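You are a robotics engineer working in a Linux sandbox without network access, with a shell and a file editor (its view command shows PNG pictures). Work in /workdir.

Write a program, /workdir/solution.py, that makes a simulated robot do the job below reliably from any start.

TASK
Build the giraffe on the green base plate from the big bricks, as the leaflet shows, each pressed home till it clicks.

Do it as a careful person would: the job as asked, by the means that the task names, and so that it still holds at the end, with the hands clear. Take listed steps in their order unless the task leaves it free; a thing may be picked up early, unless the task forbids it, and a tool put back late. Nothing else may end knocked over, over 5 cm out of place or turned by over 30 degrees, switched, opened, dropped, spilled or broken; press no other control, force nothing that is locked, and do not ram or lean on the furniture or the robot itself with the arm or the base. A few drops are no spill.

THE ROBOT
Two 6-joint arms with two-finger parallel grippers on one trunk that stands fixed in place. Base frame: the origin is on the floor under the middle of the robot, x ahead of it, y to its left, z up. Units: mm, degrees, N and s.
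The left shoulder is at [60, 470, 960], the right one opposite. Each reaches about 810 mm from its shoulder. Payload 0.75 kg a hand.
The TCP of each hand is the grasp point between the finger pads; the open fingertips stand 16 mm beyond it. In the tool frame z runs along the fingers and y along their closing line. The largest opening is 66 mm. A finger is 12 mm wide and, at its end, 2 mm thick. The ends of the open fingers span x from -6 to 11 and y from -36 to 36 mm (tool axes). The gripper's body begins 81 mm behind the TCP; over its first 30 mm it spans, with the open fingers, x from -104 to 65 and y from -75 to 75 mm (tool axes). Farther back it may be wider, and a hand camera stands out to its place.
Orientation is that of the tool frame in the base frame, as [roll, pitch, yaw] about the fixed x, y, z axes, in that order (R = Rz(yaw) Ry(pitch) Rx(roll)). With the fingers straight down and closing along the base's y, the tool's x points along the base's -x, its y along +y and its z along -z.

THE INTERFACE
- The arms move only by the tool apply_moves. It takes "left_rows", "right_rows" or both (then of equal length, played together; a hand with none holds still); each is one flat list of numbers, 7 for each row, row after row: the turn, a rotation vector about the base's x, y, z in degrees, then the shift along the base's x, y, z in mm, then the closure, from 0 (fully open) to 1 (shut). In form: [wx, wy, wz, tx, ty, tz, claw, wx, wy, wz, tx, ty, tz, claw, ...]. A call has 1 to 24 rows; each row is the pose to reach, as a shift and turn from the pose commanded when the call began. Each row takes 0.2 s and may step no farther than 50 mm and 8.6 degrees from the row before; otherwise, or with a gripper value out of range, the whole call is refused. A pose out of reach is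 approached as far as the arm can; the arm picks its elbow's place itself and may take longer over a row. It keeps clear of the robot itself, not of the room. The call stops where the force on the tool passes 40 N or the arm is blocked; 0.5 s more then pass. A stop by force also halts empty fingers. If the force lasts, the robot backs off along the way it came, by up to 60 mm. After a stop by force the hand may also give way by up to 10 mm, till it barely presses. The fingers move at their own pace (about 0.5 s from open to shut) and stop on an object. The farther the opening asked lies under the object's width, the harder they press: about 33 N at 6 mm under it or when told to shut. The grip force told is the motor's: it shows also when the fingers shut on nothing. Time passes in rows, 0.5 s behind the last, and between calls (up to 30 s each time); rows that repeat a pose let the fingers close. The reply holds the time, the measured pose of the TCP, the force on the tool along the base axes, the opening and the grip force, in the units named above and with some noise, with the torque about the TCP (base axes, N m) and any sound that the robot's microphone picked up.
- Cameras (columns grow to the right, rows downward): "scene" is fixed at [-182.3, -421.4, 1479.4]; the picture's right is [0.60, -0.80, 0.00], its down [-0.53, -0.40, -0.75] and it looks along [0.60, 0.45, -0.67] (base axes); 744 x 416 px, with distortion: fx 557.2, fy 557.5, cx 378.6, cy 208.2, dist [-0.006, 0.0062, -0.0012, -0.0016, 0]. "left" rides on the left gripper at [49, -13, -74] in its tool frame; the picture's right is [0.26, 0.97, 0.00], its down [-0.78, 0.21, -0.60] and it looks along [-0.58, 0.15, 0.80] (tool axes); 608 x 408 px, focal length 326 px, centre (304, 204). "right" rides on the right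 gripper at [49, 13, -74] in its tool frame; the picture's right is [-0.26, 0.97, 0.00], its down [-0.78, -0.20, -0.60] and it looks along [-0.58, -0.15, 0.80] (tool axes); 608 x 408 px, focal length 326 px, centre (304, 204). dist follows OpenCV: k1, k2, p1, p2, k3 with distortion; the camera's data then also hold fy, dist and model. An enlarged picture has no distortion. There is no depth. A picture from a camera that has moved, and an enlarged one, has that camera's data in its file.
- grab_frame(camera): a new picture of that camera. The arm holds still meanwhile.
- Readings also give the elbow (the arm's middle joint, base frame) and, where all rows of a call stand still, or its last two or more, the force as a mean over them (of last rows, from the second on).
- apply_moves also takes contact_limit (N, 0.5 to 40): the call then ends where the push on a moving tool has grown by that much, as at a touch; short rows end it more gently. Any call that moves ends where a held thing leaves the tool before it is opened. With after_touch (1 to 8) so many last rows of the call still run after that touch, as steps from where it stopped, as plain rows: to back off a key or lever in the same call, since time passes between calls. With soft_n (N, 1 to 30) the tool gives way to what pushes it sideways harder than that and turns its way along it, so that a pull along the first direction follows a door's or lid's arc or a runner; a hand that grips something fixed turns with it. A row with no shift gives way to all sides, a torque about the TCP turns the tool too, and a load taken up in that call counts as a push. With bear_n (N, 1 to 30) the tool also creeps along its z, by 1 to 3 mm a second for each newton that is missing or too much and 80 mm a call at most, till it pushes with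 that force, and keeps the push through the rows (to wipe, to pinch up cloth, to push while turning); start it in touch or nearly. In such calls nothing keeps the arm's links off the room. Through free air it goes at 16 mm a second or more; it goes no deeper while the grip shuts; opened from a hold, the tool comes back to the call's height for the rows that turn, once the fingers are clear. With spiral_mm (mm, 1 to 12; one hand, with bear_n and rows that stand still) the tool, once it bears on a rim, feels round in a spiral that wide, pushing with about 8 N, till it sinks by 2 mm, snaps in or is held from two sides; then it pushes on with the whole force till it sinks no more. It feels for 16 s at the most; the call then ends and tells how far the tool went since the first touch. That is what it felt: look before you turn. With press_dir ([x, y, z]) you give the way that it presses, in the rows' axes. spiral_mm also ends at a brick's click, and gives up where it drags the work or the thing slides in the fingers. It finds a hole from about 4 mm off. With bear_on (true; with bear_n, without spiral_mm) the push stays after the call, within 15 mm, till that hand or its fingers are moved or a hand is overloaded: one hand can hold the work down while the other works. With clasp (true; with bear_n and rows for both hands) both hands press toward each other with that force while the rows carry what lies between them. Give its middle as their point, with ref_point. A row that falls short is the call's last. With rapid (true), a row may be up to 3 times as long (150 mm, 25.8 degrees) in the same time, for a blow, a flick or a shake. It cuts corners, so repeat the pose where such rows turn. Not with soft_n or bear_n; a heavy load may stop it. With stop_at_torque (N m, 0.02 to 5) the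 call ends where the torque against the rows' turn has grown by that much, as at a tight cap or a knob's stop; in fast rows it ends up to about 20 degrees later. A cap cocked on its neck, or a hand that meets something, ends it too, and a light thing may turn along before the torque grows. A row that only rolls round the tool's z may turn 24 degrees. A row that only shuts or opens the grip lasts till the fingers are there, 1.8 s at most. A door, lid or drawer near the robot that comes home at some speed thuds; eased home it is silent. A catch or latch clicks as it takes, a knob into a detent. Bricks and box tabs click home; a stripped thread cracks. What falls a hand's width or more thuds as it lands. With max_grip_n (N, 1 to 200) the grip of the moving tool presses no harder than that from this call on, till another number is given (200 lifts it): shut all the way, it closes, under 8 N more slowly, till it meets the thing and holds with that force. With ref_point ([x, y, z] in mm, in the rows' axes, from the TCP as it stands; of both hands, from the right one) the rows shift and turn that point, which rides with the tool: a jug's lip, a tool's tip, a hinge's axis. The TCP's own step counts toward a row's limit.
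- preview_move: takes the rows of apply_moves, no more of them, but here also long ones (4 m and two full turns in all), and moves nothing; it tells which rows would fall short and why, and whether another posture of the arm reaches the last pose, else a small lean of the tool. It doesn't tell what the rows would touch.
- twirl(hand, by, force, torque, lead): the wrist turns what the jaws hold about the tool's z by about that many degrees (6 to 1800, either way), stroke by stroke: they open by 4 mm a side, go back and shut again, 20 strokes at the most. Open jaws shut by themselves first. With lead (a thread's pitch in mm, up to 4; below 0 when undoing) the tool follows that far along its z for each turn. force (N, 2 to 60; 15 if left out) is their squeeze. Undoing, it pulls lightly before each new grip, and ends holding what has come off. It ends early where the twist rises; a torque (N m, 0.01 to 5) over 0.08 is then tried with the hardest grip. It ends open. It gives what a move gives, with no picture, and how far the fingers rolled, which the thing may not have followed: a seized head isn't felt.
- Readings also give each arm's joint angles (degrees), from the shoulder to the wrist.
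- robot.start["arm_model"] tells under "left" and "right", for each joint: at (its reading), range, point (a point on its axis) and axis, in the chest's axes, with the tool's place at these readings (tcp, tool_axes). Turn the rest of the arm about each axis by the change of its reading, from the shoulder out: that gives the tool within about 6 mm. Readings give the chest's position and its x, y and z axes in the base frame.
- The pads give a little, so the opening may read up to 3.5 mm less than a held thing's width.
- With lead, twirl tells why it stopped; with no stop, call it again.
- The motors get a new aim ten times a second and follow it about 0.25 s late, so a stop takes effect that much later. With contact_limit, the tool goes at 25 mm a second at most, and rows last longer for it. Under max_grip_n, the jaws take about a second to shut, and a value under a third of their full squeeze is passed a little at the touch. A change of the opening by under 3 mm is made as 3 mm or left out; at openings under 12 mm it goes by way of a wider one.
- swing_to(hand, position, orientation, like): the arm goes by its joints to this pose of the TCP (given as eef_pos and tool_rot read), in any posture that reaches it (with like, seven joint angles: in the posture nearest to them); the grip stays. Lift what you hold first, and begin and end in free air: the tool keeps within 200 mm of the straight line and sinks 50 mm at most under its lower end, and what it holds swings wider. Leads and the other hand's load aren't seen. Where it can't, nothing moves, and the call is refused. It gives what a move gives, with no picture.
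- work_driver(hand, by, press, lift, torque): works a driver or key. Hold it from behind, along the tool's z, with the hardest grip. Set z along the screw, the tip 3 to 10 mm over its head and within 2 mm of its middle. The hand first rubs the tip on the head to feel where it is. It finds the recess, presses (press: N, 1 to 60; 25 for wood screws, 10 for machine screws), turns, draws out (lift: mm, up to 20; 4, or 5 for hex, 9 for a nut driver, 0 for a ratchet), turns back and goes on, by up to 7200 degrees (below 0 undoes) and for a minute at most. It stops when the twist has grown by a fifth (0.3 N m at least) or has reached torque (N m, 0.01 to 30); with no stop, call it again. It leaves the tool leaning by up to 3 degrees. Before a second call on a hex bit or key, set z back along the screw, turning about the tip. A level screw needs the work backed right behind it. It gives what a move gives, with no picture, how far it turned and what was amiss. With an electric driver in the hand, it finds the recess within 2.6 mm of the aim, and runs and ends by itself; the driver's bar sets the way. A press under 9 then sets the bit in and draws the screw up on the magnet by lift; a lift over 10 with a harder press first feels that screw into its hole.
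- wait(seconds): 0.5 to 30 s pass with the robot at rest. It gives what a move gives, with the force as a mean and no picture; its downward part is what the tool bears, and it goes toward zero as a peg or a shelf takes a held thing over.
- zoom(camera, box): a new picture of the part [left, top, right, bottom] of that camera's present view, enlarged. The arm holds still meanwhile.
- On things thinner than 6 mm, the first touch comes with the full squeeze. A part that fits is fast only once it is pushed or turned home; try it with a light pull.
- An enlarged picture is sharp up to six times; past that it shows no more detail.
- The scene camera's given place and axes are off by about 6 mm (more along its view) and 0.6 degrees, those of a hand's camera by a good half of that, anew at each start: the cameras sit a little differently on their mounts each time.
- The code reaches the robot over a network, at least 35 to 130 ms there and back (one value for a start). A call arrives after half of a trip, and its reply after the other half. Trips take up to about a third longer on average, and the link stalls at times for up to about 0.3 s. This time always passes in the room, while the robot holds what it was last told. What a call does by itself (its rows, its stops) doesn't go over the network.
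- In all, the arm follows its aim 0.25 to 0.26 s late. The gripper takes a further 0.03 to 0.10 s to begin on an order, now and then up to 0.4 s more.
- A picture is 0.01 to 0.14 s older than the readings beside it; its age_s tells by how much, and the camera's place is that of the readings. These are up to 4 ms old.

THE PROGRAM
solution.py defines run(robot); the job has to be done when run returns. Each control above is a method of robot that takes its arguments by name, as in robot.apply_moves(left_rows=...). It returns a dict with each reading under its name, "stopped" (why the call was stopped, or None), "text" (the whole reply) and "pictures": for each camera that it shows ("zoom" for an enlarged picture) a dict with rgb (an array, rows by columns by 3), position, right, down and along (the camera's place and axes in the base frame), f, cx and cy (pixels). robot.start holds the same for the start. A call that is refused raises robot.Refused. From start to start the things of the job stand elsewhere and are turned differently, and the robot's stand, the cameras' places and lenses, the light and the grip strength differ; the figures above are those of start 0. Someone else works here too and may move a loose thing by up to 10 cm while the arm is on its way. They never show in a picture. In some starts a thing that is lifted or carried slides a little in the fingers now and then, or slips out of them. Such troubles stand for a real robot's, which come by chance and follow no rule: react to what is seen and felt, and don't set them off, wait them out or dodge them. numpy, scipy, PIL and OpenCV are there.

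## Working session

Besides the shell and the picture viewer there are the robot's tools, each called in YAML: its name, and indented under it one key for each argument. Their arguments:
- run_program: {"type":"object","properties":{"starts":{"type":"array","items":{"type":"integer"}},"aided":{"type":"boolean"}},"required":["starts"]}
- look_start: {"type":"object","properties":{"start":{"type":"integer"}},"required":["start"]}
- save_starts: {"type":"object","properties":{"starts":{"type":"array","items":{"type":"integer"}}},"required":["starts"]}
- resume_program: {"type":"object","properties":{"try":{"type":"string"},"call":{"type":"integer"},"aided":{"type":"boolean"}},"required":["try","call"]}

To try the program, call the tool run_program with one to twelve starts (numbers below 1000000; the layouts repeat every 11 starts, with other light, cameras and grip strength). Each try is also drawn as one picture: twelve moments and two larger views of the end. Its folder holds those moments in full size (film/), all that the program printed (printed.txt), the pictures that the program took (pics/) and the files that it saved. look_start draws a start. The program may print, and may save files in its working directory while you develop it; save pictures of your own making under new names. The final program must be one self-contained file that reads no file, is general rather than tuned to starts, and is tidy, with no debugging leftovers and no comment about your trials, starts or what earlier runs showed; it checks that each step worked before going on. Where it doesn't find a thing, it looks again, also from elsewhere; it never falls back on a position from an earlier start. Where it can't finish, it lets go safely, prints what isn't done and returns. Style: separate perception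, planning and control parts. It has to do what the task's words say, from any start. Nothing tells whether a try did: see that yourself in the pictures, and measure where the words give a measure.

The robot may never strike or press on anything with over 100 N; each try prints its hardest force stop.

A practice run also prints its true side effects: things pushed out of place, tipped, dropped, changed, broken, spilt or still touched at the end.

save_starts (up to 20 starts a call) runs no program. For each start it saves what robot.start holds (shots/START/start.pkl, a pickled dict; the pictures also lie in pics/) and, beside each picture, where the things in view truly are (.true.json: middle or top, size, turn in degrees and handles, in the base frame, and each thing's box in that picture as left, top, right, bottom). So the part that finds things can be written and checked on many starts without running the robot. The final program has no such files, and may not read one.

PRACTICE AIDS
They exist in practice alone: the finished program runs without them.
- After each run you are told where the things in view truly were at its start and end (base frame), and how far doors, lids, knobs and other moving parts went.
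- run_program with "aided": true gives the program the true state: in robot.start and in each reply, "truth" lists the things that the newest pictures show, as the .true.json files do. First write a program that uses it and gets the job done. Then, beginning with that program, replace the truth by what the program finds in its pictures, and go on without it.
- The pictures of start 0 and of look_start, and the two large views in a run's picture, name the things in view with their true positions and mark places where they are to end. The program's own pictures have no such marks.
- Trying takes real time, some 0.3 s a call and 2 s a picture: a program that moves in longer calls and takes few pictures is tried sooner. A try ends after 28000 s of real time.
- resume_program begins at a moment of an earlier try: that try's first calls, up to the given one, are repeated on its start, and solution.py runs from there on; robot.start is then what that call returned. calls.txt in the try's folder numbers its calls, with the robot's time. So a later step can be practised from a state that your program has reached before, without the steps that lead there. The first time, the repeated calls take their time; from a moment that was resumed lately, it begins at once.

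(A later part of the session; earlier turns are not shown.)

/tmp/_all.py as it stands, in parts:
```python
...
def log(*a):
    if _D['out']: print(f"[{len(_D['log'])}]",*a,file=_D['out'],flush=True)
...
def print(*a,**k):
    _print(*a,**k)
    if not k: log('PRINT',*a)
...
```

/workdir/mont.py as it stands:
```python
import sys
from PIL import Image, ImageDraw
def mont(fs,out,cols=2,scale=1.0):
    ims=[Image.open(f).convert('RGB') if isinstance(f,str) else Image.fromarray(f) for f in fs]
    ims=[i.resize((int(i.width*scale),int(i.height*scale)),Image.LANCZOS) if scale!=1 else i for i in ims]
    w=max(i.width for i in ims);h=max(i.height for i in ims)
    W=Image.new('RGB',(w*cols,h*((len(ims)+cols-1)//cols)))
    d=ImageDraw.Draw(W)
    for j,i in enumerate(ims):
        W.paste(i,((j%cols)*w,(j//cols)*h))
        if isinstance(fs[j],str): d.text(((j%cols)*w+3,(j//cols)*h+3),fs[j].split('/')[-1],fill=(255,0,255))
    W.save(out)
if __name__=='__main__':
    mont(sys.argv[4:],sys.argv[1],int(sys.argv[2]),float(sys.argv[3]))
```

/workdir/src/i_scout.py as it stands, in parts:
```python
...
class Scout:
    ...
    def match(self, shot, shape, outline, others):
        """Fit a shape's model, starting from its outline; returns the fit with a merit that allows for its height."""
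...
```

```bash
cd /workdir && ls runs | tail -12; for k in 25 31 32; do echo == $k; grep -n "SEAT yellow 2x3" runs/020_start$k/out.txt | head -3; done; awk '/SEAT yellow 2x3/{f=1} f' runs/020_start25/out.txt | head -70 | cut -c1-170
```

```text
019_start5
019_start8
020_start22
020_start23
020_start24
020_start25
020_start26
020_start27
020_start28
020_start29
020_start31
020_start32
== 25
631:[527] SEAT yellow 2x3 brick left 0.0
1014:[850] SEAT yellow 2x3 brick left 0.0
1349:[1115] SEAT yellow 2x3 brick left 0.0
== 31
585:[486] SEAT yellow 2x3 brick left 180.0
907:[750] SEAT yellow 2x3 brick left 180.0
== 32
535:[438] SEAT yellow 2x3 brick left 180.0
920:[743] SEAT yellow 2x3 brick left 0.0
982:[796] SEAT yellow 2x3 brick left 180.0
[527] SEAT yellow 2x3 brick left 0.0
[527]   route left 110
[529]   in hand 0.81 [ 3.52 -0.08 22.75] moved [ 0.07 -0.15 -0.05  0.23  0.06 -0.02]
[529]   offset? 14 [0.62 0.64 0.67] 0.0
[529]   base 0.78 s 0.5 [404.19  32.75  75.85]
[529]   off [-0.33 -1.85 28.26  0.31  0.34  0.61]
[530]    at [ 0.09 -0.11  4.36  0.04 -0.12  0.06] landing [-0.47  0.53]
[531]    at [-1.01 -0.    1.57  0.11 -0.06 -0.13] landing [-1.22  0.23]
[532]    at [-1.   -0.6   1.07  0.06 -0.1  -0.1 ] landing [-1.14 -0.44]
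[533]    at [-0.91 -0.58  1.13  0.29 -0.38 -0.22] landing [-1.05 -0.41]
[534]    at [-0.91 -0.58  1.13  0.3  -0.39 -0.22] landing [-1.06 -0.41]
[535]    at [-0.94 -0.58  1.1   0.51 -0.62 -0.08] landing [-1.09 -0.41]
[536]    at [-0.94 -0.58  1.2   0.5  -0.63 -0.08] landing [-1.1 -0.4]
[537]    at [-0.94 -0.58  1.2   0.5  -0.63 -0.08] landing [-1.1 -0.4]
[538]    at [-0.75 -0.6   1.18  0.67 -0.86 -0.27] landing [-0.9  -0.42]
[539]    at [-0.69 -0.64  1.25  0.79 -1.05 -0.24] landing [-0.85 -0.45]
[541]    landed [ 1.38 -0.8   0.22  0.73 -1.49 -0.27] [0.1, -0.2, 6.3]
[542]   in hand 0.81 [ 3.55 -0.16 22.66] moved [ 0.03 -0.08 -0.1   0.14 -0.03 -0.03]
[542]   offset? 11 [0.62 0.67 0.73] 0.0
[542]   base 0.66 s 4.4 [403.68  32.99  75.38]
[542]   off [-0.67 -6.78  3.44  2.09 -1.38  0.18]
[544]    at [ 0.01  0.83  0.5   0.21 -0.24  0.16] landing [-0.05  0.91]
[545]    at [ 0.8  -0.41  0.89 -0.21 -0.57  0.14] landing [ 0.69 -0.28]
[546]    at [ 0.36  0.39  1.39 -0.19 -0.54  0.16] landing [0.18 0.61]
[547]    at [ 0.52 -0.59  1.51 -0.43 -0.63  0.16] landing [ 0.33 -0.36]
[548]    at [-0.04 -0.84  1.62 -0.52 -0.46  0.14] landing [-0.25 -0.59]
[549]    at [-0.05 -0.73  1.52 -0.48 -0.43  0.15] landing [-0.25 -0.5 ]
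[550]    at [ 0.04 -0.73  1.42 -0.48 -0.43  0.15] landing [-0.14 -0.51]
[551]    at [-0.88  0.46  1.43 -0.17 -0.18  0.16] landing [-1.06  0.67]
[552]    at [ 0.34  0.14  1.01 -0.27 -0.43  0.15] landing [0.21 0.29]
[553]    landed [ 0.18  0.52 -0.59 -0.06 -0.3   0.15] [-4.4, 5.5, 0.9]
[554]   in hand 0.79 [ 3.55 -0.16 22.64] moved [ 0.01 -0.   -0.02  0.13  0.02  0.06]
[554]   offset? 12 [0.69 0.7  0.73] 0.0
[554]   base 0.81 s 2.3 [397.2   35.42  75.44]
[554]   off [ 1.75 -2.53  5.13 -2.22  1.12  0.15]
[556]    at [ 0.6  -0.34  3.68 -0.11 -0.14  0.02] landing [0.13 0.22]
[557]    at [ 0.24  0.46  0.97  0.17  0.01 -0.04] landing [0.11 0.62]
[558]    at [ 0.12  0.33  0.98  0.11  0.06 -0.02] landing [-0.01  0.48]
[559]    at [ 0.12  0.23  0.88  0.1   0.06 -0.02] landing [0.   0.37]
[560]    landed [ 0.23 -0.1   0.88  0.01  0.03 -0.01] [0.7, 0.5, 5.6]
[561]   in hand 0.81 [ 3.56 -0.09 22.68] moved [ 0.01  0.07  0.04 -0.09 -0.03 -0.12]
[561]   offset? 13 [0.65 0.68 0.72] 0.0
[561]   base 0.77 s 1.7 [392.77  35.38  75.21]
[561]   off [ 0.36 -3.08  5.35  0.23 -0.67  0.28]
[563]    at [-0.45 -1.79  1.61 -0.07  0.09 -0.16] landing [-0.66 -1.54]
[564]    at [-0.37 -1.45  1.58 -0.   -0.13 -0.12] landing [-0.58 -1.2 ]
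[565]    at [-0.38 -1.34  1.59 -0.02 -0.14 -0.12] landing [-0.59 -1.09]
[566]    at [-0.37 -1.23  1.59  0.02 -0.17 -0.13] landing [-0.58 -0.98]
[567]    at [-0.46 -1.21  1.88  0.05 -0.19 -0.15] landing [-0.71 -0.92]
[568]    at [-0.27 -0.13  1.17  0.23 -0.23 -0.2 ] landing [-0.42  0.05]
[569]    at [ 0.39  0.07  0.94  0.38 -0.44 -0.21] landing [0.27 0.22]
[570]    landed [ 0.64  0.08  0.73  0.38 -0.52 -0.22] [0.2, -0.9, 7.4]
[571]   in hand 0.80 [ 3.48  0.09 22.75] moved [-0.08  0.17  0.07 -0.29 -0.18  0.12]
[571]   offset? 13 [0.67 0.72 0.73] 0.0
[571]   base 0.81 s 0.9 [390.45  35.17  74.65]
[571]   off [ 1.44 -1.5   5.25 -1.35  0.28  0.25]
[573]    at [0.58 1.03 1.36 0.21 0.15 0.18] landing [0.4  1.24]
[574]    at [0.59 0.83 1.27 0.22 0.14 0.12] landing [0.43 1.02]
[575]    at [ 0.86 -0.59  1.07 -0.11  0.05  0.17] landing [ 0.72 -0.42]
[576]    at [ 0.33 -0.35  0.97  0.01  0.11  0.1 ] landing [ 0.2 -0.2]
[577]    landed [-0.66  0.05  1.2   0.11  0.32  0.11] [0.9, 1.5, 4.8]
[578]   in hand 0.81 [ 3.5   0.1  22.73] moved [ 0.02  0.01 -0.02 -0.04  0.01 -0.08]
[578]   offset? 13 [0.71 0.71 0.77] 0.0
[578]   base 0.80 s 0.8 [387.24  34.49  74.63]
[578]   off [ 0.82 -2.19  5.3   0.59 -0.39  0.24]
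[580]    at [-0.52 -0.12  1.95 -0.09 -0.15 -0.15] landing [-0.77  0.19]
[581]    at [-0.41 -0.11  1.75 -0.1  -0.14 -0.14] landing [-0.64  0.16]
[582]    at [-0.42 -0.01  1.55 -0.08 -0.13 -0.14] landing [-0.62  0.24]
[583]    at [-1.23  0.87  1.67  0.16  0.07 -0.14] landing [-1.44  1.13]
[584]    at [ 0.1   0.23  0.74  0.   -0.18 -0.04] landing [0.   0.35]
```

```bash
cd /workdir && cat t20.py | head -60; cat pic.py rd.py; python - <<'E'
import pickle
s,l=pickle.load(open('/workdir/runs/020_start25/log.pkl','rb'))
for e in l[::-1]:
    if e[2].get('truth'):
        for t in e[2]['truth']: print(t)
        break
E
```

```text
import sys,os,pickle,numpy as np,replay
from mont import mont
os.makedirs('/tmp/rp',exist_ok=True)
ims=[]
for run,stop in (('runs/017_start1',548),('runs/017_start4',177)):
    run='/workdir/'+run; g=replay.program(run); R=replay.Fake(run,stop); os.chdir('/tmp/rp')
    S=g['Scout']; old=S.is_offset
    def f(self,shot,pose,others,old=old,g=g,R=R):
        model=self.site.base.model; tr=g['Trace'](shot.view,model,pose,model.visible(shot.view,pose,others))
        gr,ag=model.groups[tr.index],tr.agreement(0.2*tr.scale)[:,0]
        low=[(k,(gr==k).sum(),round(ag[gr==k].mean(),2),tr.pixels[gr==k].mean(0).round()) for k in np.unique(gr[model.on_stud[tr.index]]) if (gr==k).sum()>=16 and ag[gr==k].mean()<0.45]
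        if low: print(R.n,low,tr.scale)
        return old(self,shot,pose,others)
    S.is_offset=f
    fm=g['fit_model']
    def fit(view,model,pose,*a,fm=fm,R=R,g=g,stop=stop,**k):
        r=fm(view,model,pose,*a,**k)
        if R.n==stop-1:
            print('fit',R.n,r.score,r.count,g['difference'](r.pose,pose)); ims.append(np.kron(g['draw'](view,model,r.pose)[:180,180:420],np.ones((3,3,1),np.uint8)))
        return r
    g['fit_model']=fit
    try: g['run'](R)
    except replay.Done: pass
mont(ims[1:],'/tmp/m.png',2)
# file of the picture of a call number
import sys,replay
R=replay.Fake(sys.argv[1]); print(' '.join(R.bynum[int(n)]+'.png' for n in sys.argv[2:]))
import sys,pickle,numpy as np
S,L=pickle.load(open(sys.argv[1]+'/log.pkl','rb')); h=sys.argv[2]
for n in range(int(sys.argv[3]),int(sys.argv[4])+1):
    nm,k,r=L[n-1]
    if h+'_eef_pos' not in r: print(n,nm); continue
    rows=k.get(h+'_rows')
    print(n,nm[:5],len(rows)//7 if rows else '',r.get('t'),r[h+'_eef_pos'],r[h+'_tool_rot'],'F',r[h+'_ft_force'],'gap',r[h+'_finger_gap'],np.round(rows[-7:],2).tolist() if rows else '')
{'name': 'green base plate', 'centre': [360.0, 57.0, 735.0], 'size': [128.0, 96.0, 11.0], 'yaw': 80.0, 'tilt': 0, 'foot_top_z': [730.0, 741.0]}
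{'name': 'brown two-by-two brick', 'centre': [355.0, 25.0, 748.0], 'size': [32.0, 32.0, 23.0], 'yaw': -10.0, 'tilt': 0, 'foot_top_z': [736.0, 760.0]}
{'name': 'brown two-by-two brick', 'centre': [366.0, 88.0, 748.0], 'size': [32.0, 32.0, 23.0], 'yaw': -100.0, 'tilt': 0, 'foot_top_z': [736.0, 760.0]}
{'name': 'yellow two-by-two brick', 'centre': [366.0, 88.0, 767.0], 'size': [32.0, 32.0, 23.0], 'yaw': 170.0, 'tilt': 0, 'foot_top_z': [756.0, 779.0]}
{'name': 'yellow two-by-two brick', 'centre': [355.0, 25.0, 767.0], 'size': [32.0, 32.0, 23.0], 'yaw': 80.0, 'tilt': 0, 'foot_top_z': [756.0, 779.0]}
{'name': 'yellow two-by-six brick', 'centre': [360.0, 57.0, 787.0], 'size': [96.0, 32.0, 23.0], 'yaw': 80.0, 'tilt': 0, 'foot_top_z': [775.0, 798.0]}
{'name': 'orange two-by-two sloped brick', 'centre': [355.0, 25.0, 806.0], 'size': [32.0, 32.0, 23.0], 'yaw': -100.0, 'tilt': 0, 'foot_top_z': [794.0, 818.0]}
{'name': 'orange two-by-two brick', 'centre': [366.0, 88.0, 806.0], 'size': [32.0, 32.0, 23.0], 'yaw': 80.0, 'tilt': 0, 'foot_top_z': [794.0, 818.0]}
{'name': 'yellow two-by-two brick', 'centre': [366.0, 88.0, 825.0], 'size': [32.0, 32.0, 23.0], 'yaw': 170.0, 'tilt': 0, 'foot_top_z': [813.0, 837.0]}
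{'name': 'orange two-by-two brick', 'centre': [366.0, 88.0, 844.0], 'size': [32.0, 32.0, 23.0], 'yaw': -10.0, 'tilt': 0, 'foot_top_z': [832.0, 856.0]}
{'name': 'yellow two-by-three brick', 'centre': [367.0, 96.0, 863.0], 'size': [48.0, 32.0, 23.0], 'yaw': -100.0, 'tilt': 0, 'foot_top_z': [851.0, 875.0]}
{'name': 'brown two-by-two building plate', 'centre': [366.0, 89.0, 876.0], 'size': [32.0, 32.0, 11.0], 'yaw': -10.0, 'tilt': 0, 'foot_top_z': [871.0, 882.0]}
{'name': 'electric cross screwdriver', 'centre': [418.0, 389.0, 889.0], 'size': [42.0, 42.0, 134.0], 'yaw': 0.0, 'tilt': 0, 'foot_top_z': [822.0, 956.0]}
{'name': 'way bar (green end pushed in: it drives in; red: o', 'centre': [418.0, 384.0, 838.0], 'moves': 'slides', 'axis': [0.0, -1.0, -0.01], 'now': 5.0, 'shut_open': [-5.0, 5.0]}
{'name': 'cross screwdriver', 'centre': [501.0, 390.0, 831.0], 'size': [32.0, 28.0, 190.0], 'yaw': 0.0, 'tilt': 1, 'foot_top_z': [736.0, 926.0]}
{'name': 'electric cross screwdriver shaft', 'centre': [417.0, 390.0, 785.0], 'moves': 'turns', 'axis': [0.0, -0.01, 1.0], 'pivot': [417.0, 390.0, 736.0], 'now': -0.0, 'shut_open': [0.0, 360.0]}
```

```bash
cd /workdir && cat mont.py; python mont.py /tmp/m.png 2 1.3 runs/020_start25/v/0529.jpg runs/020_start25/v/0561.jpg $(ls runs/020_start31/v/* | awk -F/ '$NF>"0486" && $NF<"0520"' | head -2) $(ls runs/020_start32/v/* | awk -F/ '$NF>"0438" && $NF<"0470"' | head -2)
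```

```text
import sys
from PIL import Image, ImageDraw
def mont(fs,out,cols=2,scale=1.0):
    ims=[Image.open(f).convert('RGB') if isinstance(f,str) else Image.fromarray(f) for f in fs]
    ims=[i.resize((int(i.width*scale),int(i.height*scale)),Image.LANCZOS) if scale!=1 else i for i in ims]
    w=max(i.width for i in ims);h=max(i.height for i in ims)
    W=Image.new('RGB',(w*cols,h*((len(ims)+cols-1)//cols)))
    d=ImageDraw.Draw(W)
    for j,i in enumerate(ims):
        W.paste(i,((j%cols)*w,(j//cols)*h))
        if isinstance(fs[j],str): d.text(((j%cols)*w+3,(j//cols)*h+3),fs[j].split('/')[-1],fill=(255,0,255))
    W.save(out)
if __name__=='__main__':
    mont(sys.argv[4:],sys.argv[1],int(sys.argv[2]),float(sys.argv[3]))
```

View /tmp/m.png

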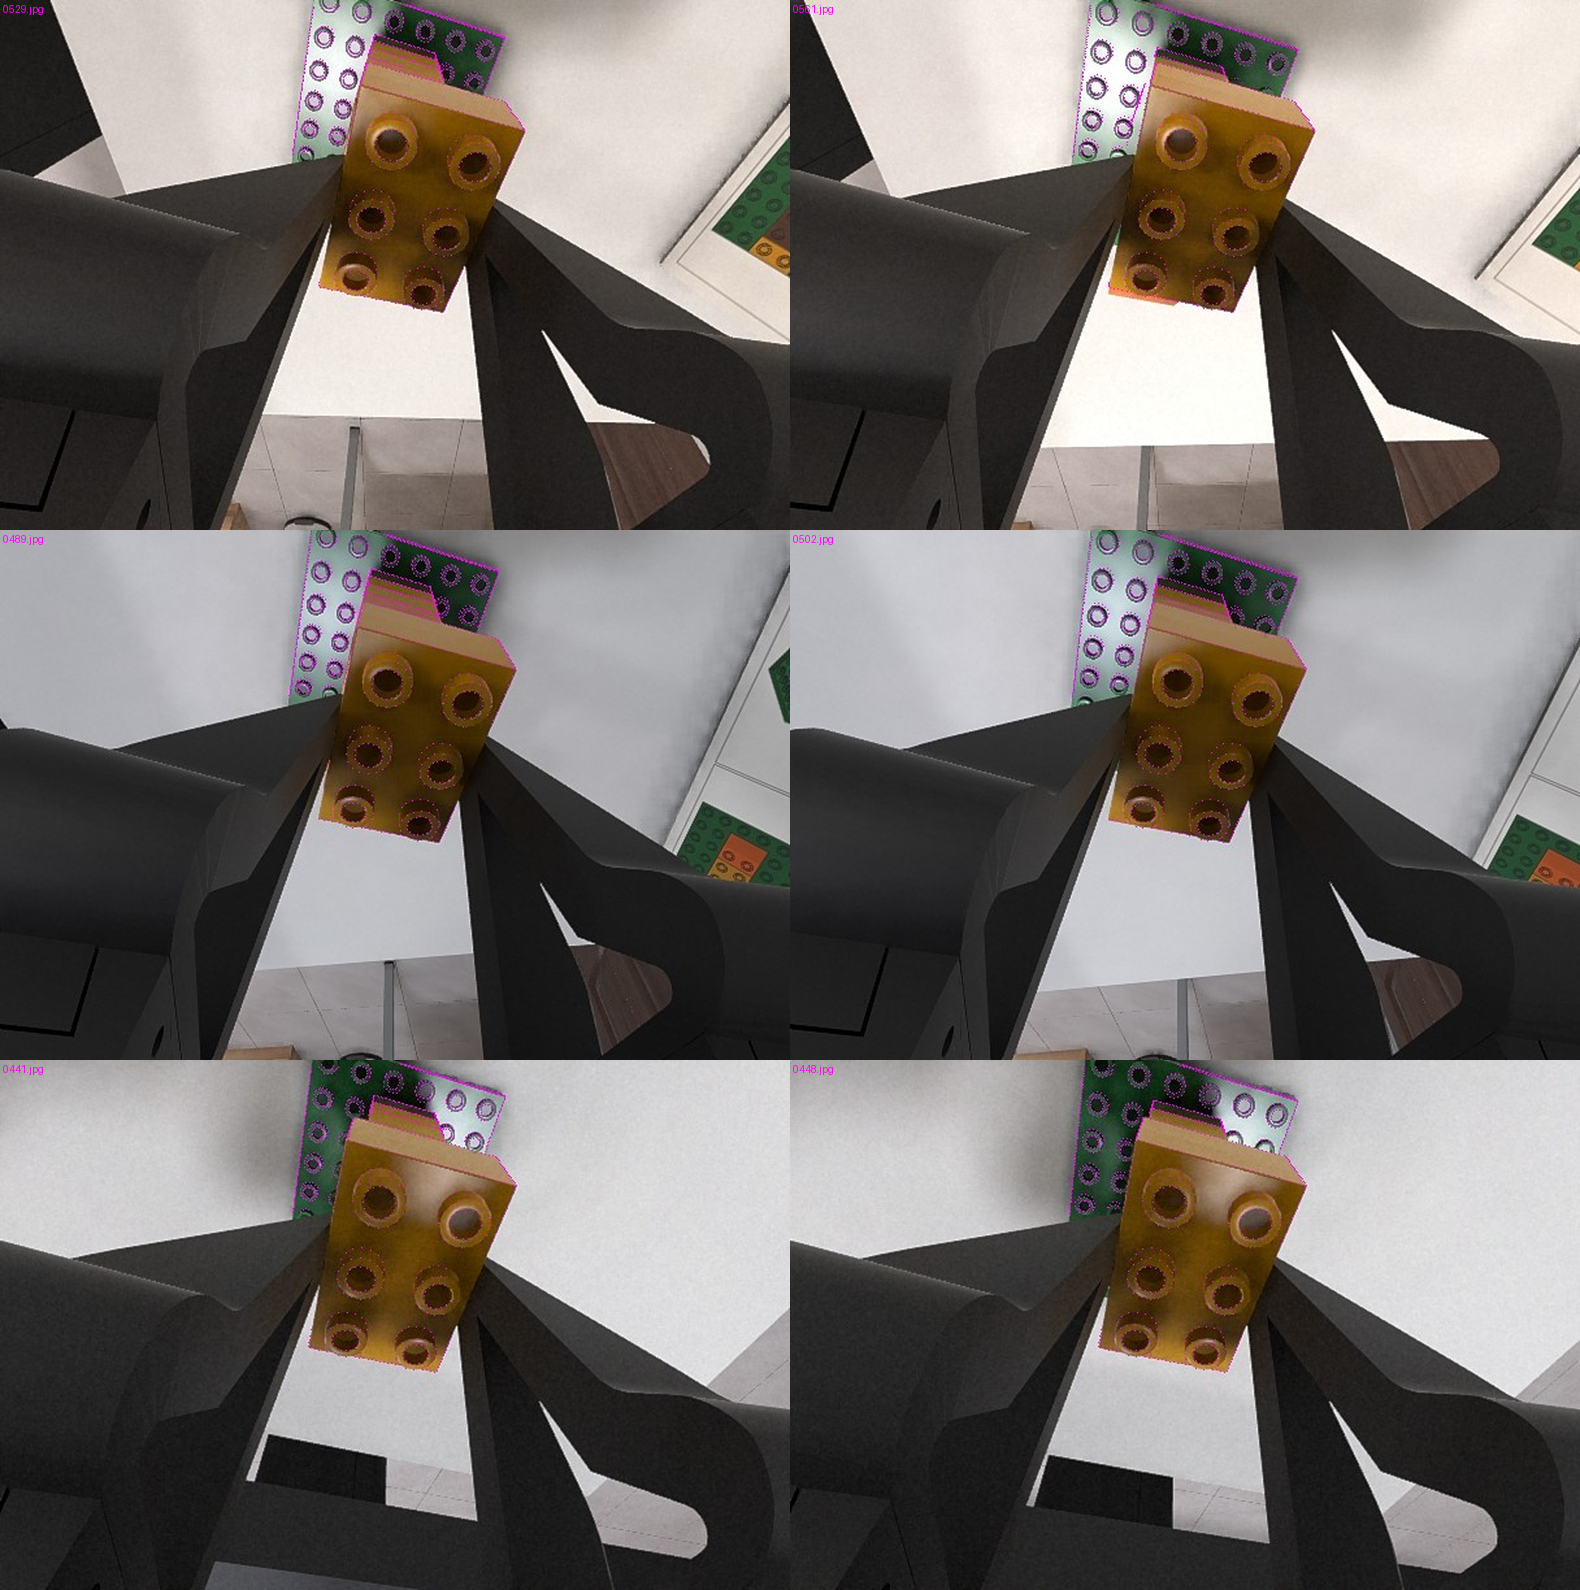

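```bash
cd /workdir && cat > st2.py <<'E'
import re,sys,glob,pickle,numpy as np
from scipy.spatial.transform import Rotation as Ro
np.set_printoptions(precision=2,suppress=True,linewidth=200)
for run in sys.argv[1:]:
    try: S,L=pickle.load(open(run+'/log.pkl','rb'))
    except Exception: continue
    cur=None; nb=0
    for line in open(run+'/out.txt'):
        m=re.match(r'\[(\d+)\] (.*)',line)
        if not m: continue
        n,t=int(m[1]),m[2]
        if t.startswith('BUILT'): nb+=1
        if t.startswith('SEAT'): cur=dict(name=t,offs=[],hand=t.split()[-2],n=n,step=nb)
        if cur is None: continue
        if t.strip().startswith('base 0'): cur['yaw']=float(t.replace(']','').split()[-1])
        if t.strip().startswith('off ['):
            cur['offs'].append(np.array(t.split('[')[1].strip(' ]').split(),float))
            if len(cur['offs'])==1:
                r=L[n-1][2]; k=n-1
                while cur['hand']+'_tool_rot' not in L[k][2]: k-=1
                R=Ro.from_euler('xyz',L[k][2][cur['hand']+'_tool_rot'],degrees=True).as_matrix()
                cur['rel']=(np.degrees(np.arctan2(R[1,0],R[0,0]))-cur['yaw']+180)%360-180
        if 'CAUGHT' in t or 'would not' in t:
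            if cur['step']>=int(__import__('os').environ.get('FROM',7)):
                print(run[5:],cur['step'],cur['name'][5:],'camside %4.0f'%cur['rel'],t.strip()[:18],cur['offs'][-1], 'z',np.array([o[2] for o in cur['offs'][1:8]]))
            cur=None
E
FROM=8 python st2.py runs/019_* runs/020_* | sort -k2,2n -s
```

```text
019_start8 8 orange 2x2 brick left 0.0 camside  180 CAUGHT after 1 [ 0.16  0.04  2.93  0.35 -0.25 -0.08] z [2.93]
020_start22 8 orange 2x2 brick right 90.0 camside  -95 CAUGHT after 1 [-0.04  0.06  2.9   0.45  0.7   0.03] z [2.9]
020_start23 8 orange 2x2 brick left 270.0 camside   85 CAUGHT after 1 [ 0.17 -0.04  2.88 -0.3   0.45  0.12] z [2.88]
020_start24 8 orange 2x2 brick left 0.0 camside -178 CAUGHT after 1 [-0.24  0.07  3.29  0.86  0.09  0.25] z [3.29]
020_start25 8 orange 2x2 brick left 180.0 camside   86 CAUGHT after 1 [-0.06  0.16  2.72 -0.84  0.37  0.01] z [2.72]
020_start28 8 orange 2x2 brick left 0.0 camside  177 CAUGHT after 6 [ 0.16  0.22  2.88 -0.16 -0.02 -0.11] z [3.29 4.38 4.05 4.23 4.15 2.88]
020_start31 8 orange 2x2 brick left 270.0 camside   90 CAUGHT after 1 [ 0.25 -0.03  2.94 -0.25 -0.13 -0.01] z [2.94]
020_start32 8 orange 2x2 brick left 270.0 camside   94 CAUGHT after 1 [ 0.14  0.02  3.01 -0.22  0.71 -0.07] z [3.01]
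019_start8 9 yellow 2x3 brick left 0.0 camside  179 CAUGHT after 1 [ 0.14 -0.77  3.65  0.35 -0.33 -0.28] z [3.67 3.65]
020_start22 9 yellow 2x3 brick left 0.0 camside -179 CAUGHT after 1 [ 0.18 -0.11  2.8   0.17  0.27 -0.11] z [2.8]
020_start23 9 yellow 2x3 brick left 180.0 camside  176 CAUGHT after 1 [-0.12  0.2   3.22 -0.06  0.12 -0.05] z [3.22]
020_start25 9 yellow 2x3 brick left 0.0 camside   -3 PRINT Step 10: the [3.94 1.86 6.05 0.53 2.32 0.4 ] z [3.44 5.13 5.35 5.25 5.3  5.36 5.34]
020_start25 9 yellow 2x3 brick left 0.0 camside   -5 PRINT Step 10: the [ 3.32  1.28  6.27 -0.99  2.05  0.35] z [4.39 5.97 6.24 4.24 4.32 4.17 5.88]
020_start25 9 yellow 2x3 brick left 0.0 camside   -4 PRINT Step 10: the [ 2.14 -6.79  3.96  2.77  1.66  0.35] z [3.23 5.65 4.28 5.88 4.06 4.18 6.2 ]
020_start25 9 yellow 2x3 brick left 0.0 camside   -6 PRINT Step 10: the [-0.48 -0.51  4.24 -0.27 -0.61 -0.07] z [3.87 4.45 4.07 4.23 4.3  4.11 4.14]
020_start25 9 yellow 2x3 brick left 0.0 camside   -5 PRINT Step 10: the [ 0.29  0.52  4.03 -0.27 -0.27  0.09] z [2.96 4.96 3.6  6.57 3.86 3.98 4.04]
020_start25 9 yellow 2x3 brick left 0.0 camside   -6 PRINT Step 10: the [-1.7   0.12  4.51  0.22 -0.73 -0.51] z [3.   4.26 4.25 4.42 4.25 4.17 4.19]
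020_start25 9 yellow 2x3 brick left 0.0 camside   -6 PRINT Step 10: the [ 3.95  0.88  3.77 -0.3   0.9  -0.16] z [4.31 4.41 4.32 4.08 4.56 4.43 4.52]
020_start25 9 yellow 2x3 brick left 0.0 camside   -7 PRINT Step 10: the [-3.23  0.16  3.59  0.45 -1.22 -0.05] z [4.15 4.79 4.03 3.89 4.06 4.2  4.04]
020_start25 9 yellow 2x3 brick left 0.0 camside   -7 CAUGHT after 22 [-0.22  0.41  2.89 -0.21 -0.2  -0.07] z [3.19 4.15 4.45 4.27 3.73 2.36 2.25]
020_start28 9 yellow 2x3 brick left 0.0 camside  178 CAUGHT after 11 [ 0.11  0.27  2.76 -0.28  0.01  0.05] z [4.39 5.07 4.33 4.3  4.22 4.13 3.98]
020_start31 9 yellow 2x3 brick left 180.0 camside    0 PRINT Step 10: the [-0.97  1.77  3.02 -0.41  0.26  0.5 ] z [5.21 5.42 5.16 5.44 5.48 5.47 6.59]
020_start31 9 yellow 2x3 brick left 180.0 camside    0 CAUGHT after 6 [ 0.64 -0.41  0.38  0.5   1.08  0.09] z [3.27 3.11 3.12 2.42 3.06 0.38]
020_start32 9 yellow 2x3 brick left 180.0 camside    4 PRINT Step 10: the [1.31 1.31 2.63 0.21 0.54 0.1 ] z [4.   3.2  3.36 3.37 3.63 5.16 4.42]
020_start32 9 yellow 2x3 brick left 180.0 camside    5 CAUGHT after 13 [ 0.56  0.01  3.53  0.28 -0.07 -0.01] z [5.02 5.15 4.99 4.9  4.84 4.64 4.55]
019_start8 10 brown 2x2 plate left 90.0 camside  179 CAUGHT after 2 [ 0.1  -0.17  3.09  0.29  0.42 -0.05] z [3.91 3.09]
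020_start22 10 brown 2x2 plate left 90.0 camside -179 CAUGHT after 1 [-0.03 -0.06  2.83  0.66 -0.55  0.  ] z [2.83]
020_start23 10 brown 2x2 plate left 90.0 camside  175 CAUGHT after 1 [-0.11 -0.12  3.28 -0.66  0.17 -0.14] z [3.28]
020_start25 10 brown 2x2 plate left 180.0 camside   -4 CAUGHT after 1 [ 0.43  0.06  2.61 -0.05 -0.06 -0.13] z [2.61]
020_start28 10 brown 2x2 plate left 180.0 camside  177 CAUGHT after 4 [-0.24 -0.25  2.94  0.04  0.28 -0.23] z [4.16 4.13 3.96 4.18 2.94]
020_start31 10 brown 2x2 plate left 90.0 camside   -0 CAUGHT after 1 [-0.21  0.38  2.65 -0.15  0.17  0.22] z [2.65]
020_start32 10 brown 2x2 plate left 270.0 camside    4 CAUGHT after 1 [ 0.09 -0.43  2.58  0.38  0.17  0.09] z [2.58]
```

```bash
cd /workdir && tac runs/020_start24/out.txt | sed '/SEAT/q' | tac | grep -v "offset?\|route" | cut -c1-150 | head -64; echo; tac runs/020_start29/out.txt | sed '/SEAT/q' | tac | grep -v "offset?\|route\|   at " | cut -c1-150 | head -70
```

```text
[413] SEAT orange 2x2 brick left 0.0
[415]   in hand 0.82 [ 2.47 -0.26 24.2 ] moved [-0.02 -0.04  0.29  0.28  0.56 -0.02]
[415]   base 0.73 s 0.3 [412.85 106.05 304.63]
[415]   off [ 0.49  2.08 26.34 -0.15  0.17 -0.14]
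[416]    at [ 2.   -1.71  4.89 -0.36 -0.12 -0.29] landing [ 1.27 -0.93]
[417]    at [-1.7  -0.6   3.62  0.22  0.35 -0.36] landing [-2.26 -0.01]
[418]    at [-1.59 -0.28  2.11  0.34  0.34 -0.08] landing [-1.92  0.07]
[419]    at [ 0.99 -0.28  0.19  0.33 -0.42 -0.13] landing [ 0.96 -0.25]
[420]    at [-0.76  0.01  0.14  0.35 -0.    0.27] landing [-0.78  0.03]
[421]    at [-0.19 -0.45  0.06  0.25 -0.17  0.2 ] landing [-0.2  -0.44]
[422]    at [ 0.14 -0.09 -0.23  0.37 -0.25  0.08] landing [ 0.14 -0.09]
[423]    landed [-0.42  0.49 -0.75  0.55 -0.1  -0.03] [-0.8, 1.3, 5.2]
[424]   in hand 0.83 [ 2.21  0.01 24.39] moved [-0.26  0.27  0.19 -0.62 -0.33 -0.3 ]
[424]   base 0.77 s 0.3 [412.7  106.28 304.66]
[424]   off [-0.24  0.07  3.29  0.86  0.09  0.25]
[424]   CAUGHT after 1
[425]    push 5 [430.78  80.17 835.33] [0.2, 0.1, 11.1] 8
[426]    push 10 [430.75  80.15 835.43] [-1.2, 2.1, 14.5] 8
[427]    push 15 [430.75  80.35 835.23] [-1.6, 1.5, 20.0] 8
[428]    push 20 [430.88  80.48 835.23] [2.5, -1.2, 25.6] 8
[429]    push 24 [430.87  80.48 835.13] [1.9, -1.3, 28.8] 8
[433]   base 0.75 s 0.5 [412.26 106.79 304.58]
[433]   inspect 0.83 [-1.24 -0.31  3.84] 4.13
[437]   THUMB [ 0.93 -0.94  4.6  -0.4  -0.26  0.14]
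[438]    push 8 [431.54  79.48 855.62] [0.0, -1.2, 15.9] 8
[439]    push 16 [431.64  79.58 855.72] [1.7, -2.3, 24.8] 8
[440]    push 22 [431.65  79.68 855.72] [-0.7, -0.4, 27.8] 8
[441]    push 27 [431.76  79.69 855.72] [0.1, 0.6, 31.5] 8
[442]    push 31 [431.76  79.79 855.82] [-2.1, 1.5, 34.7] 8
[442]   TIP [ 1.24 -0.54  4.81 -0.4  -0.36 -0.01]
[447]   base 0.75 s 0.3 [412.28 107.27 304.6 ]
[447]   inspect 0.83 [-1.25 -0.37  4.25] 4.48
[451]   THUMB [ 1.15 -1.31  4.28 -0.51 -0.4   0.08]
[452]    push 8 [431.84  79.78 855.28] [2.5, -2.2, 15.8] 8
[453]    push 16 [431.94  79.78 855.38] [0.6, -0.8, 22.3] 8
[454]    push 22 [431.95  79.89 855.48] [-1.7, 2.5, 25.4] 8
[455]    push 27 [432.06  80.   855.4 ] [1.1, -1.8, 33.3] 8
[456]    push 31 [432.06  80.   855.49] [-2.5, 2.9, 34.0] 8
[456]   TIP [ 1.45 -0.82  4.5  -0.41 -0.57 -0.01]
[461]   base 0.74 s 0.1 [412.46 107.17 304.61]
[461]   inspect 0.84 [-1.14 -0.25  4.  ] 4.27
[465]   THUMB [ 0.66 -0.92  4.35 -0.3  -0.34 -0.03]
[466]    push 8 [431.49  79.93 855.46] [-0.9, 1.2, 14.7] 8
[467]    push 16 [431.59  80.11 855.46] [-1.3, 0.7, 21.9] 8
[468]    push 22 [431.68  80.21 855.46] [0.8, 0.2, 27.7] 8
[469]    push 27 [431.69  80.21 855.56] [-1.2, 2.4, 32.1] 8
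[470]    push 31 [431.78  80.31 855.56] [-1.5, 1.3, 35.5] 8
[470]   TIP [ 1.06 -0.4   4.56 -0.44 -0.32  0.04]
[475]   base 0.74 s 0.3 [412.68 107.04 304.61]
[475]   inspect 0.85 [-1.14 -0.2   4.01] 4.34
[479]   THUMB [ 0.7  -1.86  4.97 -0.3  -0.32 -0.26]
[480]    push 8 [431.75  78.93 856.08] [-2.0, 1.0, 13.5] 8
[481]    push 16 [431.85  79.03 856.07] [1.1, -2.2, 23.4] 8
[482]    push 22 [431.97  79.11 856.09] [3.8, -3.5, 30.3] 8
[483]    push 27 [432.03  79.19 856.17] [2.3, -2.1, 35.2] 8
[484]    push 31 [432.22  79.31 856.09] [1.0, -2.7, 37.5] 8
[484]   TIP [ 1.29 -1.22  5.1  -0.62 -0.29  0.06]
[489]   base 0.74 s 0.2 [412.86 107.19 304.62]
[489]   inspect 0.85 [-1.14 -0.22  4.07] 4.35
[489] PRINT Not finished: the orange 2x2 brick does not go home. Still to be put on: orange 2x2 brick, yellow 2x3 brick, brown 2x2 plate.
[490] real time 607 cpu 34

[338] SEAT orange sloped brick left 0.0
[340]   in hand 0.72 [ 3.47  0.72 23.7 ] moved [ 0.42 -0.2  -0.24  0.27  1.9  -0.15]
[340]   base 0.72 s 0.5 [462.26  68.99  59.34]
[340]   off [ 5.61 -0.57 21.27  0.02  1.33  0.43]
[346]    landed [-0.28 -0.17 -0.76  1.   -0.22 -0.06] [-2.2, 2.2, 5.7]
[347]   in hand 0.69 [ 3.33  0.72 23.62] moved [-0.15 -0.   -0.08 -0.77 -0.85 -0.69]
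[347]   base 0.78 s 0.5 [462.06  69.17  59.27]
[347]   off [-0.03 -0.05  3.6   1.09 -2.07  0.73]
[349]   in hand 0.66 [ 3.02  0.33 23.39] moved [-0.3  -0.39 -0.23  1.1  -1.63  0.91]
[349]   base 0.76 s 0.2 [462.21  69.34  59.2 ]
[349]   off [ 0.36 -0.47  2.81  0.08 -3.68 -0.28]
[349]   CAUGHT after 1
[350]    push 5 [446.56  42.24 790.02] [4.5, -4.3, 16.7] 5
[351]    push 10 [446.66  42.24 790.02] [-1.4, 2.3, 19.1] 5
[352]    push 15 [446.96  42.44 789.42] [6.2, -4.9, 25.0] 5
[353]    !! None ['heard: click']
[353]    push 20 [446.97  42.69 789.02] [2.4, -2.9, 25.1] 6
[354]    push 24 [447.15  42.91 789.02] [-2.7, 4.9, 28.6] 6
[358]   base 0.70 s 0.5 [463.73  68.55  59.36]
[358]   inspect 0.75 [-0.91 -0.47  3.15] 4.34
[362]   THUMB [ 1.03 -0.76  1.41 -0.13 -0.37 -0.18]
[363]    push 8 [451.43  45.77 808.91] [4.1, -4.7, 12.5] 6
[364]    push 16 [451.54  45.75 808.92] [3.3, -4.0, 16.9] 6
[365]    push 22 [451.51  45.88 808.9 ] [-3.0, 2.6, 22.1] 6
[366]    push 27 [451.62  45.88 808.81] [2.5, -2.7, 29.0] 6
[367]    push 31 [451.73  45.86 808.8 ] [1.8, -3.7, 33.5] 6
[367]   TIP [ 1.15 -0.29  0.7  -0.13 -0.4  -0.17]
[372]   base 0.70 s 0.3 [463.8   69.05  59.3 ]
[372]   inspect 0.75 [-0.95 -0.24  3.33] 4.52
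[376]   THUMB [ 0.64 -1.15  1.94 -0.3  -0.24 -0.07]
[377]    push 8 [451.04  46.7  808.62] [0.8, -1.2, 13.1] 6
[378]    push 16 [451.09  46.74 808.63] [3.0, -3.1, 19.8] 6
[379]    push 22 [451.19  46.84 808.54] [-0.7, 0.2, 23.4] 6
[380]    push 27 [451.18  46.84 808.54] [-1.9, 0.6, 28.5] 6
[381]    push 31 [451.3   46.83 808.54] [-3.4, 1.6, 33.6] 6
[381]   TIP [ 0.73  0.15  0.44 -0.09 -0.21 -0.15]
[386]   base 0.70 s 0.2 [464.21  69.07  59.5 ]
[386]   inspect 0.77 [-0.87 -0.31  3.34] 4.54
[390]   THUMB [ 0.05  0.49  1.72  0.02  0.15 -0.09]
[391]    push 8 [451.25  47.   808.51] [0.2, 0.3, 11.6] 6
[392]    push 16 [451.27  46.98 808.52] [1.0, 0.1, 17.2] 6
[393]    push 22 [451.38  47.01 808.42] [3.6, -3.4, 23.7] 6
[394]    push 27 [451.42  46.98 808.41] [4.4, -4.2, 30.8] 6
[395]    push 31 [451.51  46.99 808.42] [4.6, -4.8, 34.9] 6
[395]   TIP [ 0.43  0.31  0.33  0.04 -0.22 -0.12]
[400]   base 0.69 s 0.2 [463.54  69.24  59.21]
[400]   inspect 0.79 [-0.9  -0.37  3.48] 4.55
[404]   THUMB [ 0.75 -2.09  2.64 -0.29 -0.22 -0.09]
[405]    push 8 [450.94  45.65 808.84] [0.9, -2.3, 10.6] 6
[406]    push 16 [451.03  45.74 808.75] [0.8, -2.2, 19.2] 6
[407]    push 22 [451.13  45.74 808.75] [1.3, -1.3, 23.0] 6
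[408]    push 27 [451.14  45.74 808.65] [-4.1, 4.2, 27.0] 6
[409]    push 31 [451.23  45.74 808.65] [-3.1, 1.6, 31.9] 6
[409]   TIP [ 0.95 -1.1   0.54 -0.25 -0.2  -0.1 ]
[414]   base 0.69 s 0.1 [463.78  69.01  59.4 ]
[414]   inspect 0.78 [-0.83 -0.31  3.33] 4.41
[414] PRINT Not finished: the orange sloped brick does not go home. Still to be put on: orange sloped brick, orange 2x2 brick, yellow 2x2 brick, orang
[415] real time 518 cpu 30
```

```bash
cd /workdir && grep "PICK\|RAKE\|SET DOWN\|BUILT\|PRINT\|table\|raked" runs/020_start26/out.txt | cut -c1-150; echo; grep "PICK\|RAKE\|SET DOWN\|BUILT\|PRINT\|table\|raked\|!! [^N]\|gone\|SEARCH" runs/020_start27/out.txt | cut -c1-150 | head -70; ls runs/020_start26
```

```text
[80] table 724.1702920233489 [('left', array([ 0.7 ,  0.58,  0.23, -3.13,  0.5 ,  2.91])), ('right', array([-0.14,  0.46, -0.26,  0.94, -0.43,  2.74])
[80] PICK brown 2x2 brick left [510.64 347.29] cost 0 lean 0
[102] BUILT brown 2x2 brick 1
[102] PICK brown 2x2 brick left [316.4   52.87] cost 7 lean 0
[131] BUILT brown 2x2 brick 1
[131] PICK yellow 2x2 brick left [373.78 235.94] cost 0 lean 0
[159] BUILT yellow 2x2 brick 1
[159] PICK yellow 2x2 brick right [ 509.53 -104.95] cost 14 lean 0
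[170] SET DOWN yellow 2x2 brick [367.93  -2.46]
[177] PICK yellow 2x2 brick left [367.77  -3.26] cost 0 lean 0
[217] BUILT yellow 2x2 brick 1
[217] PICK yellow 2x6 brick left [560.16 238.94] cost 14 lean 0
[248] BUILT yellow 2x6 brick 1
[248] PICK orange sloped brick right [445.11 -42.96] cost 0 lean 0
[259] SET DOWN orange sloped brick [367.93  -2.46]
[266] PICK orange sloped brick left [368.1   -2.33] cost 0 lean 0
[293] BUILT orange sloped brick 1
[293] PICK orange 2x2 brick left [488.01 223.42] cost 0 lean 0
[361] BUILT orange 2x2 brick 1
[361] PICK yellow 2x2 brick right [545.93  -5.76] cost 79 lean 40
[372] SET DOWN yellow 2x2 brick [343.93  69.54]
[379] PICK yellow 2x2 brick left [346.6   71.19] cost 0 lean 0
[403] BUILT yellow 2x2 brick 1
[406] RAKE orange 2x2 brick left [556.14  61.37 762.67] [-23.15  19.08  -0.  ] lean 24
[410]   raked [-21.43  19.22  -0.2    0.32  -0.14  -0.09] [6.0, -5.0, -0.4]
[419] PRINT Not finished: the orange 2x2 brick is out of reach. Still to be put on: orange 2x2 brick, yellow 2x3 brick, brown 2x2 plate.

[89] table 723.7663078491917 [('left', array([-0.91,  0.77, -0.63,  0.49, -1.42, -5.56])), ('right', array([ 0.08,  0.41, -0.19,  0.68, -1.72,  1.12])
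[89] PICK brown 2x2 brick right [387.16 -53.84] cost 0 lean 0
[96] SET DOWN brown 2x2 brick [ 383.24 -127.09]
[110] RAKE green base plate right [489.6  -48.83 749.75] [-87.93  -3.55  -0.  ] lean 15
[114]   raked [-84.75  -2.97  -0.23   0.33  -0.17  -0.31] [4.4, 4.7, -0.9]
[120] PICK brown 2x2 brick right [ 384.11 -124.83] cost 0 lean 0
[173] BUILT brown 2x2 brick 1
[173] PICK brown 2x2 brick left [539.39 239.91] cost 32 lean 24
[183] SET DOWN brown 2x2 brick [ 359.24 -103.68]
[191] PICK brown 2x2 brick right [ 359.9  -104.22] cost 8 lean 0
[226] BUILT brown 2x2 brick 1
[226] PICK yellow 2x2 brick right [ 563.52 -242.97] cost 14 lean 0
[236]    !! stopped in row 7 (right hand): the held thing left the tool; the commanded pose is now the measured one ['stopped in row 7 (right hand): t
[236] PRINT Step 3: the right arm stopped: stopped in row 7 (right hand): the held thing left the tool; the commanded pose is now the measured one; tr
[239] PICK yellow 2x2 brick right [ 563.79 -151.25] cost 15 lean 15
[247] SET DOWN yellow 2x2 brick [ 563.24 -211.68]
[254] PICK yellow 2x2 brick right [ 563.99 -211.62] cost 0 lean 0
[262] PRINT Step 3: the fingers met something; trying again.
[265] PICK yellow 2x2 brick right [ 564.67 -211.36] cost 15 lean 0
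[303] BUILT yellow 2x2 brick 1
[303] PICK yellow 2x2 brick left [509.69 102.79] cost 15 lean 15
[313] SET DOWN yellow 2x2 brick [395.24  64.32]
[321] PICK yellow 2x2 brick left [397.14  63.6 ] cost 15 lean 15
[323] gone orange 2x2 brick [ 447.12 -157.13]
[328] SET DOWN yellow 2x2 brick [395.24  76.32]
[335] PICK yellow 2x2 brick left [395.21  76.66] cost 15 lean 15
[345] SET DOWN yellow 2x2 brick [395.24  76.32]
[353] PICK yellow 2x2 brick left [395.03  76.52] cost 15 lean 15
[361] SET DOWN yellow 2x2 brick [395.24  76.32]
[369] PICK yellow 2x2 brick left [394.16  77.07] cost 15 lean 15
[377] SET DOWN yellow 2x2 brick [395.24  76.32]
[385] PICK yellow 2x2 brick left [395.56  77.39] cost 15 lean 15
[395] SET DOWN yellow 2x2 brick [395.24  76.32]
[403] PICK yellow 2x2 brick left [394.88  76.35] cost 15 lean 15
[411] SET DOWN yellow 2x2 brick [395.24  76.32]
[419] PICK yellow 2x2 brick left [395.37  78.38] cost 15 lean 15
[427] SET DOWN yellow 2x2 brick [395.24  76.32]
[435] PICK yellow 2x2 brick left [396.31  77.34] cost 15 lean 15
[444] SET DOWN yellow 2x2 brick [359.24 -91.68]
[452] PICK yellow 2x2 brick right [360.16 -91.67] cost 0 lean 0
[481] PRINT Not finished: the yellow 2x2 brick could not be put on. Still to be put on: yellow 2x2 brick, yellow 2x6 brick, orange sloped brick, orang
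calls.txt
film
film.png
log.pkl
out.txt
pics
printed.txt
solution.py
v
```

```bash
cd /workdir && ls runs/020_start26/film runs/020_start27/film; python mont.py /tmp/m.png 2 1 $(ls runs/020_start26/film/* | tail -2) $(ls runs/020_start27/film/* | tail -2); sed -n '/^\[226\] PICK/,/^\[239\]/p' runs/020_start27/out.txt | cut -c1-160; python rd.py runs/020_start27 right 230 238; tail -32 runs/020_start27/out.txt | grep -v "offset\|   at"| cut -c1-140
```

```text
runs/020_start26/film:
00_0s.png
01_25s.png
02_47s.png
03_84s.png
04_108s.png
05_136s.png
06_173s.png
07_216s.png
08_277s.png
09_391s.png
10_483s.png
11_576s.png

runs/020_start27/film:
00_0s.png
01_36s.png
02_63s.png
03_101s.png
04_146s.png
05_181s.png
06_265s.png
07_333s.png
08_506s.png
09_765s.png
10_899s.png
11_1042s.png
[226] PICK yellow 2x2 brick right [ 563.52 -242.97] cost 14 lean 0
[226]   route right 0
[229]   offset? 4 [0.73 0.77 0.78] 0.0
[229]   tracked yellow 2x2 brick True 0.83 0.4 [ 562.82 -243.43   -2.63] err [3.82 3.57] 0.4
[232]   grasp miss [-1.95  0.18 -0.77 -0.11  0.32  0.15]
[233]   gap 30.6 30.9
[235]   in hand 0.87 [ 5.58  0.07 22.02] moved [-0.11  0.07 -1.16  0.44 -0.25 -0.07]
[235] SEAT yellow 2x2 brick right 90.0
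[235]   route right 0
[236]    !! stopped in row 7 (right hand): the held thing left the tool; the commanded pose is now the measured one ['stopped in row 7 (right hand): the held th
[236] PRINT Step 3: the right arm stopped: stopped in row 7 (right hand): the held thing left the tool; the commanded pose is now the measured one; trying again
[239] PICK yellow 2x2 brick right [ 563.79 -151.25] cost 15 lean 15
230 apply 4 297.8 [556.0, -248.9, 777.4] [178.9, 0.7, -1.3] F [1.2, 0.7, 2.3] gap 45.4 [-0.72, 1.61, 0.04, -5.66, -2.53, -44.19, 0.31]
231 apply 5 299.4 [554.9, -247.3, 752.5] [178.8, 0.9, -1.1] F [-1.8, -0.6, 2.6] gap 45.4 [0.15, -0.29, 0.49, 0.72, 5.28, -23.14, 0.31]
232 apply 3 300.6 [553.3, -248.3, 750.2] [178.6, 1.4, -1.1] F [-4.3, -1.1, 0.8] gap 45.4 [-0.16, 0.36, -0.54, 1.11, -5.17, -0.77, 0.31]
233 apply 1 302.2 [553.2, -248.4, 750.2] [178.6, 1.4, -1.0] F [-3.9, -1.9, 3.2] gap 30.6 [0.0, -0.0, 0.0, -0.0, -0.0, -0.0, 1.0]
234 apply 6 304.0 [551.4, -249.9, 792.3] [178.4, 1.9, -1.3] F [1.6, 0.3, -2.7] gap 30.6 [0.46, -1.08, -0.05, 1.68, 0.67, 58.36, 1.0]
235 zoom
236 apply 24 306.7 [538.2, -205.7, 805.5] [178.6, 0.3, -32.6] F [-2.4, -2.0, 0.3] gap 0.0 [0.84, -0.08, -131.05, -97.92, 183.21, -6.37, 1.0]
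237 apply 5 308.3 [542.0, -203.6, 846.1] [179.8, -0.4, -32.6] F [0.1, -0.2, -2.1] gap 0.0 [1.29, -2.33, -0.03, 5.83, 3.21, 53.59, 1.0]
238 swing  309.1 [543.0, -202.8, 847.6] [180.0, -0.5, -32.6] F [1.2, -0.1, 0.6] gap 0.0 
[458]   tracked yellow 2x2 brick True 0.82 0.3 [346.69 -92.69  26.43] err [3.69 3.31] -0.6
[460]   grasp miss [ 1.13 -0.36 -0.06  0.22 -0.08 -0.25]
[461]   gap 30.6 30.7
[463]   in hand 0.85 [ 3.73  0.2  23.65] moved [-0.85  0.2  -0.29  0.24  0.04  0.04]
[463] SEAT yellow 2x2 brick right 0.0
[463]   route right 0
[465]   in hand 0.81 [ 4.07  0.36 23.3 ] moved [ 0.34  0.15 -0.35 -0.25  0.37  0.15]
[465]   base 0.80 s 0.3 [436.77 -45.14 136.36]
[465]   off [-1.39  3.77 23.54  1.14 -0.09 -0.15]
[474]    landed [-1.4  -1.5  -1.6  -0.58  0.09  0.11] [-4.6, -6.5, 3.3]
[475]   in hand 0.75 [ 4.13  0.49 22.63] moved [ 0.06  0.13 -0.66 -0.15 -0.74 -0.1 ]
[475]   base 0.79 s 0.5 [435.72 -46.67 136.63]
[475]   off [ 0.22  0.05  3.18 -0.25  0.25 -0.04]
[475]   CAUGHT after 1
[476]    push 5 [412.31 -24.6  753.9 ] [-2.1, -4.0, 8.2] 3
[477]    !! None ['heard: click']
[477]    push 10 [412.48 -24.54 750.7 ] [-2.3, -3.4, 11.1] 4
[478]    push 15 [412.57 -24.66 750.7 ] [0.2, 0.4, 16.7] 4
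[481] PRINT Not finished: the yellow 2x2 brick could not be put on. Still to be put on: yellow 2x2 brick, yellow 2x6 brick, orange sloped br
[481]   route right 0
[482] real time 1170 cpu 373
```

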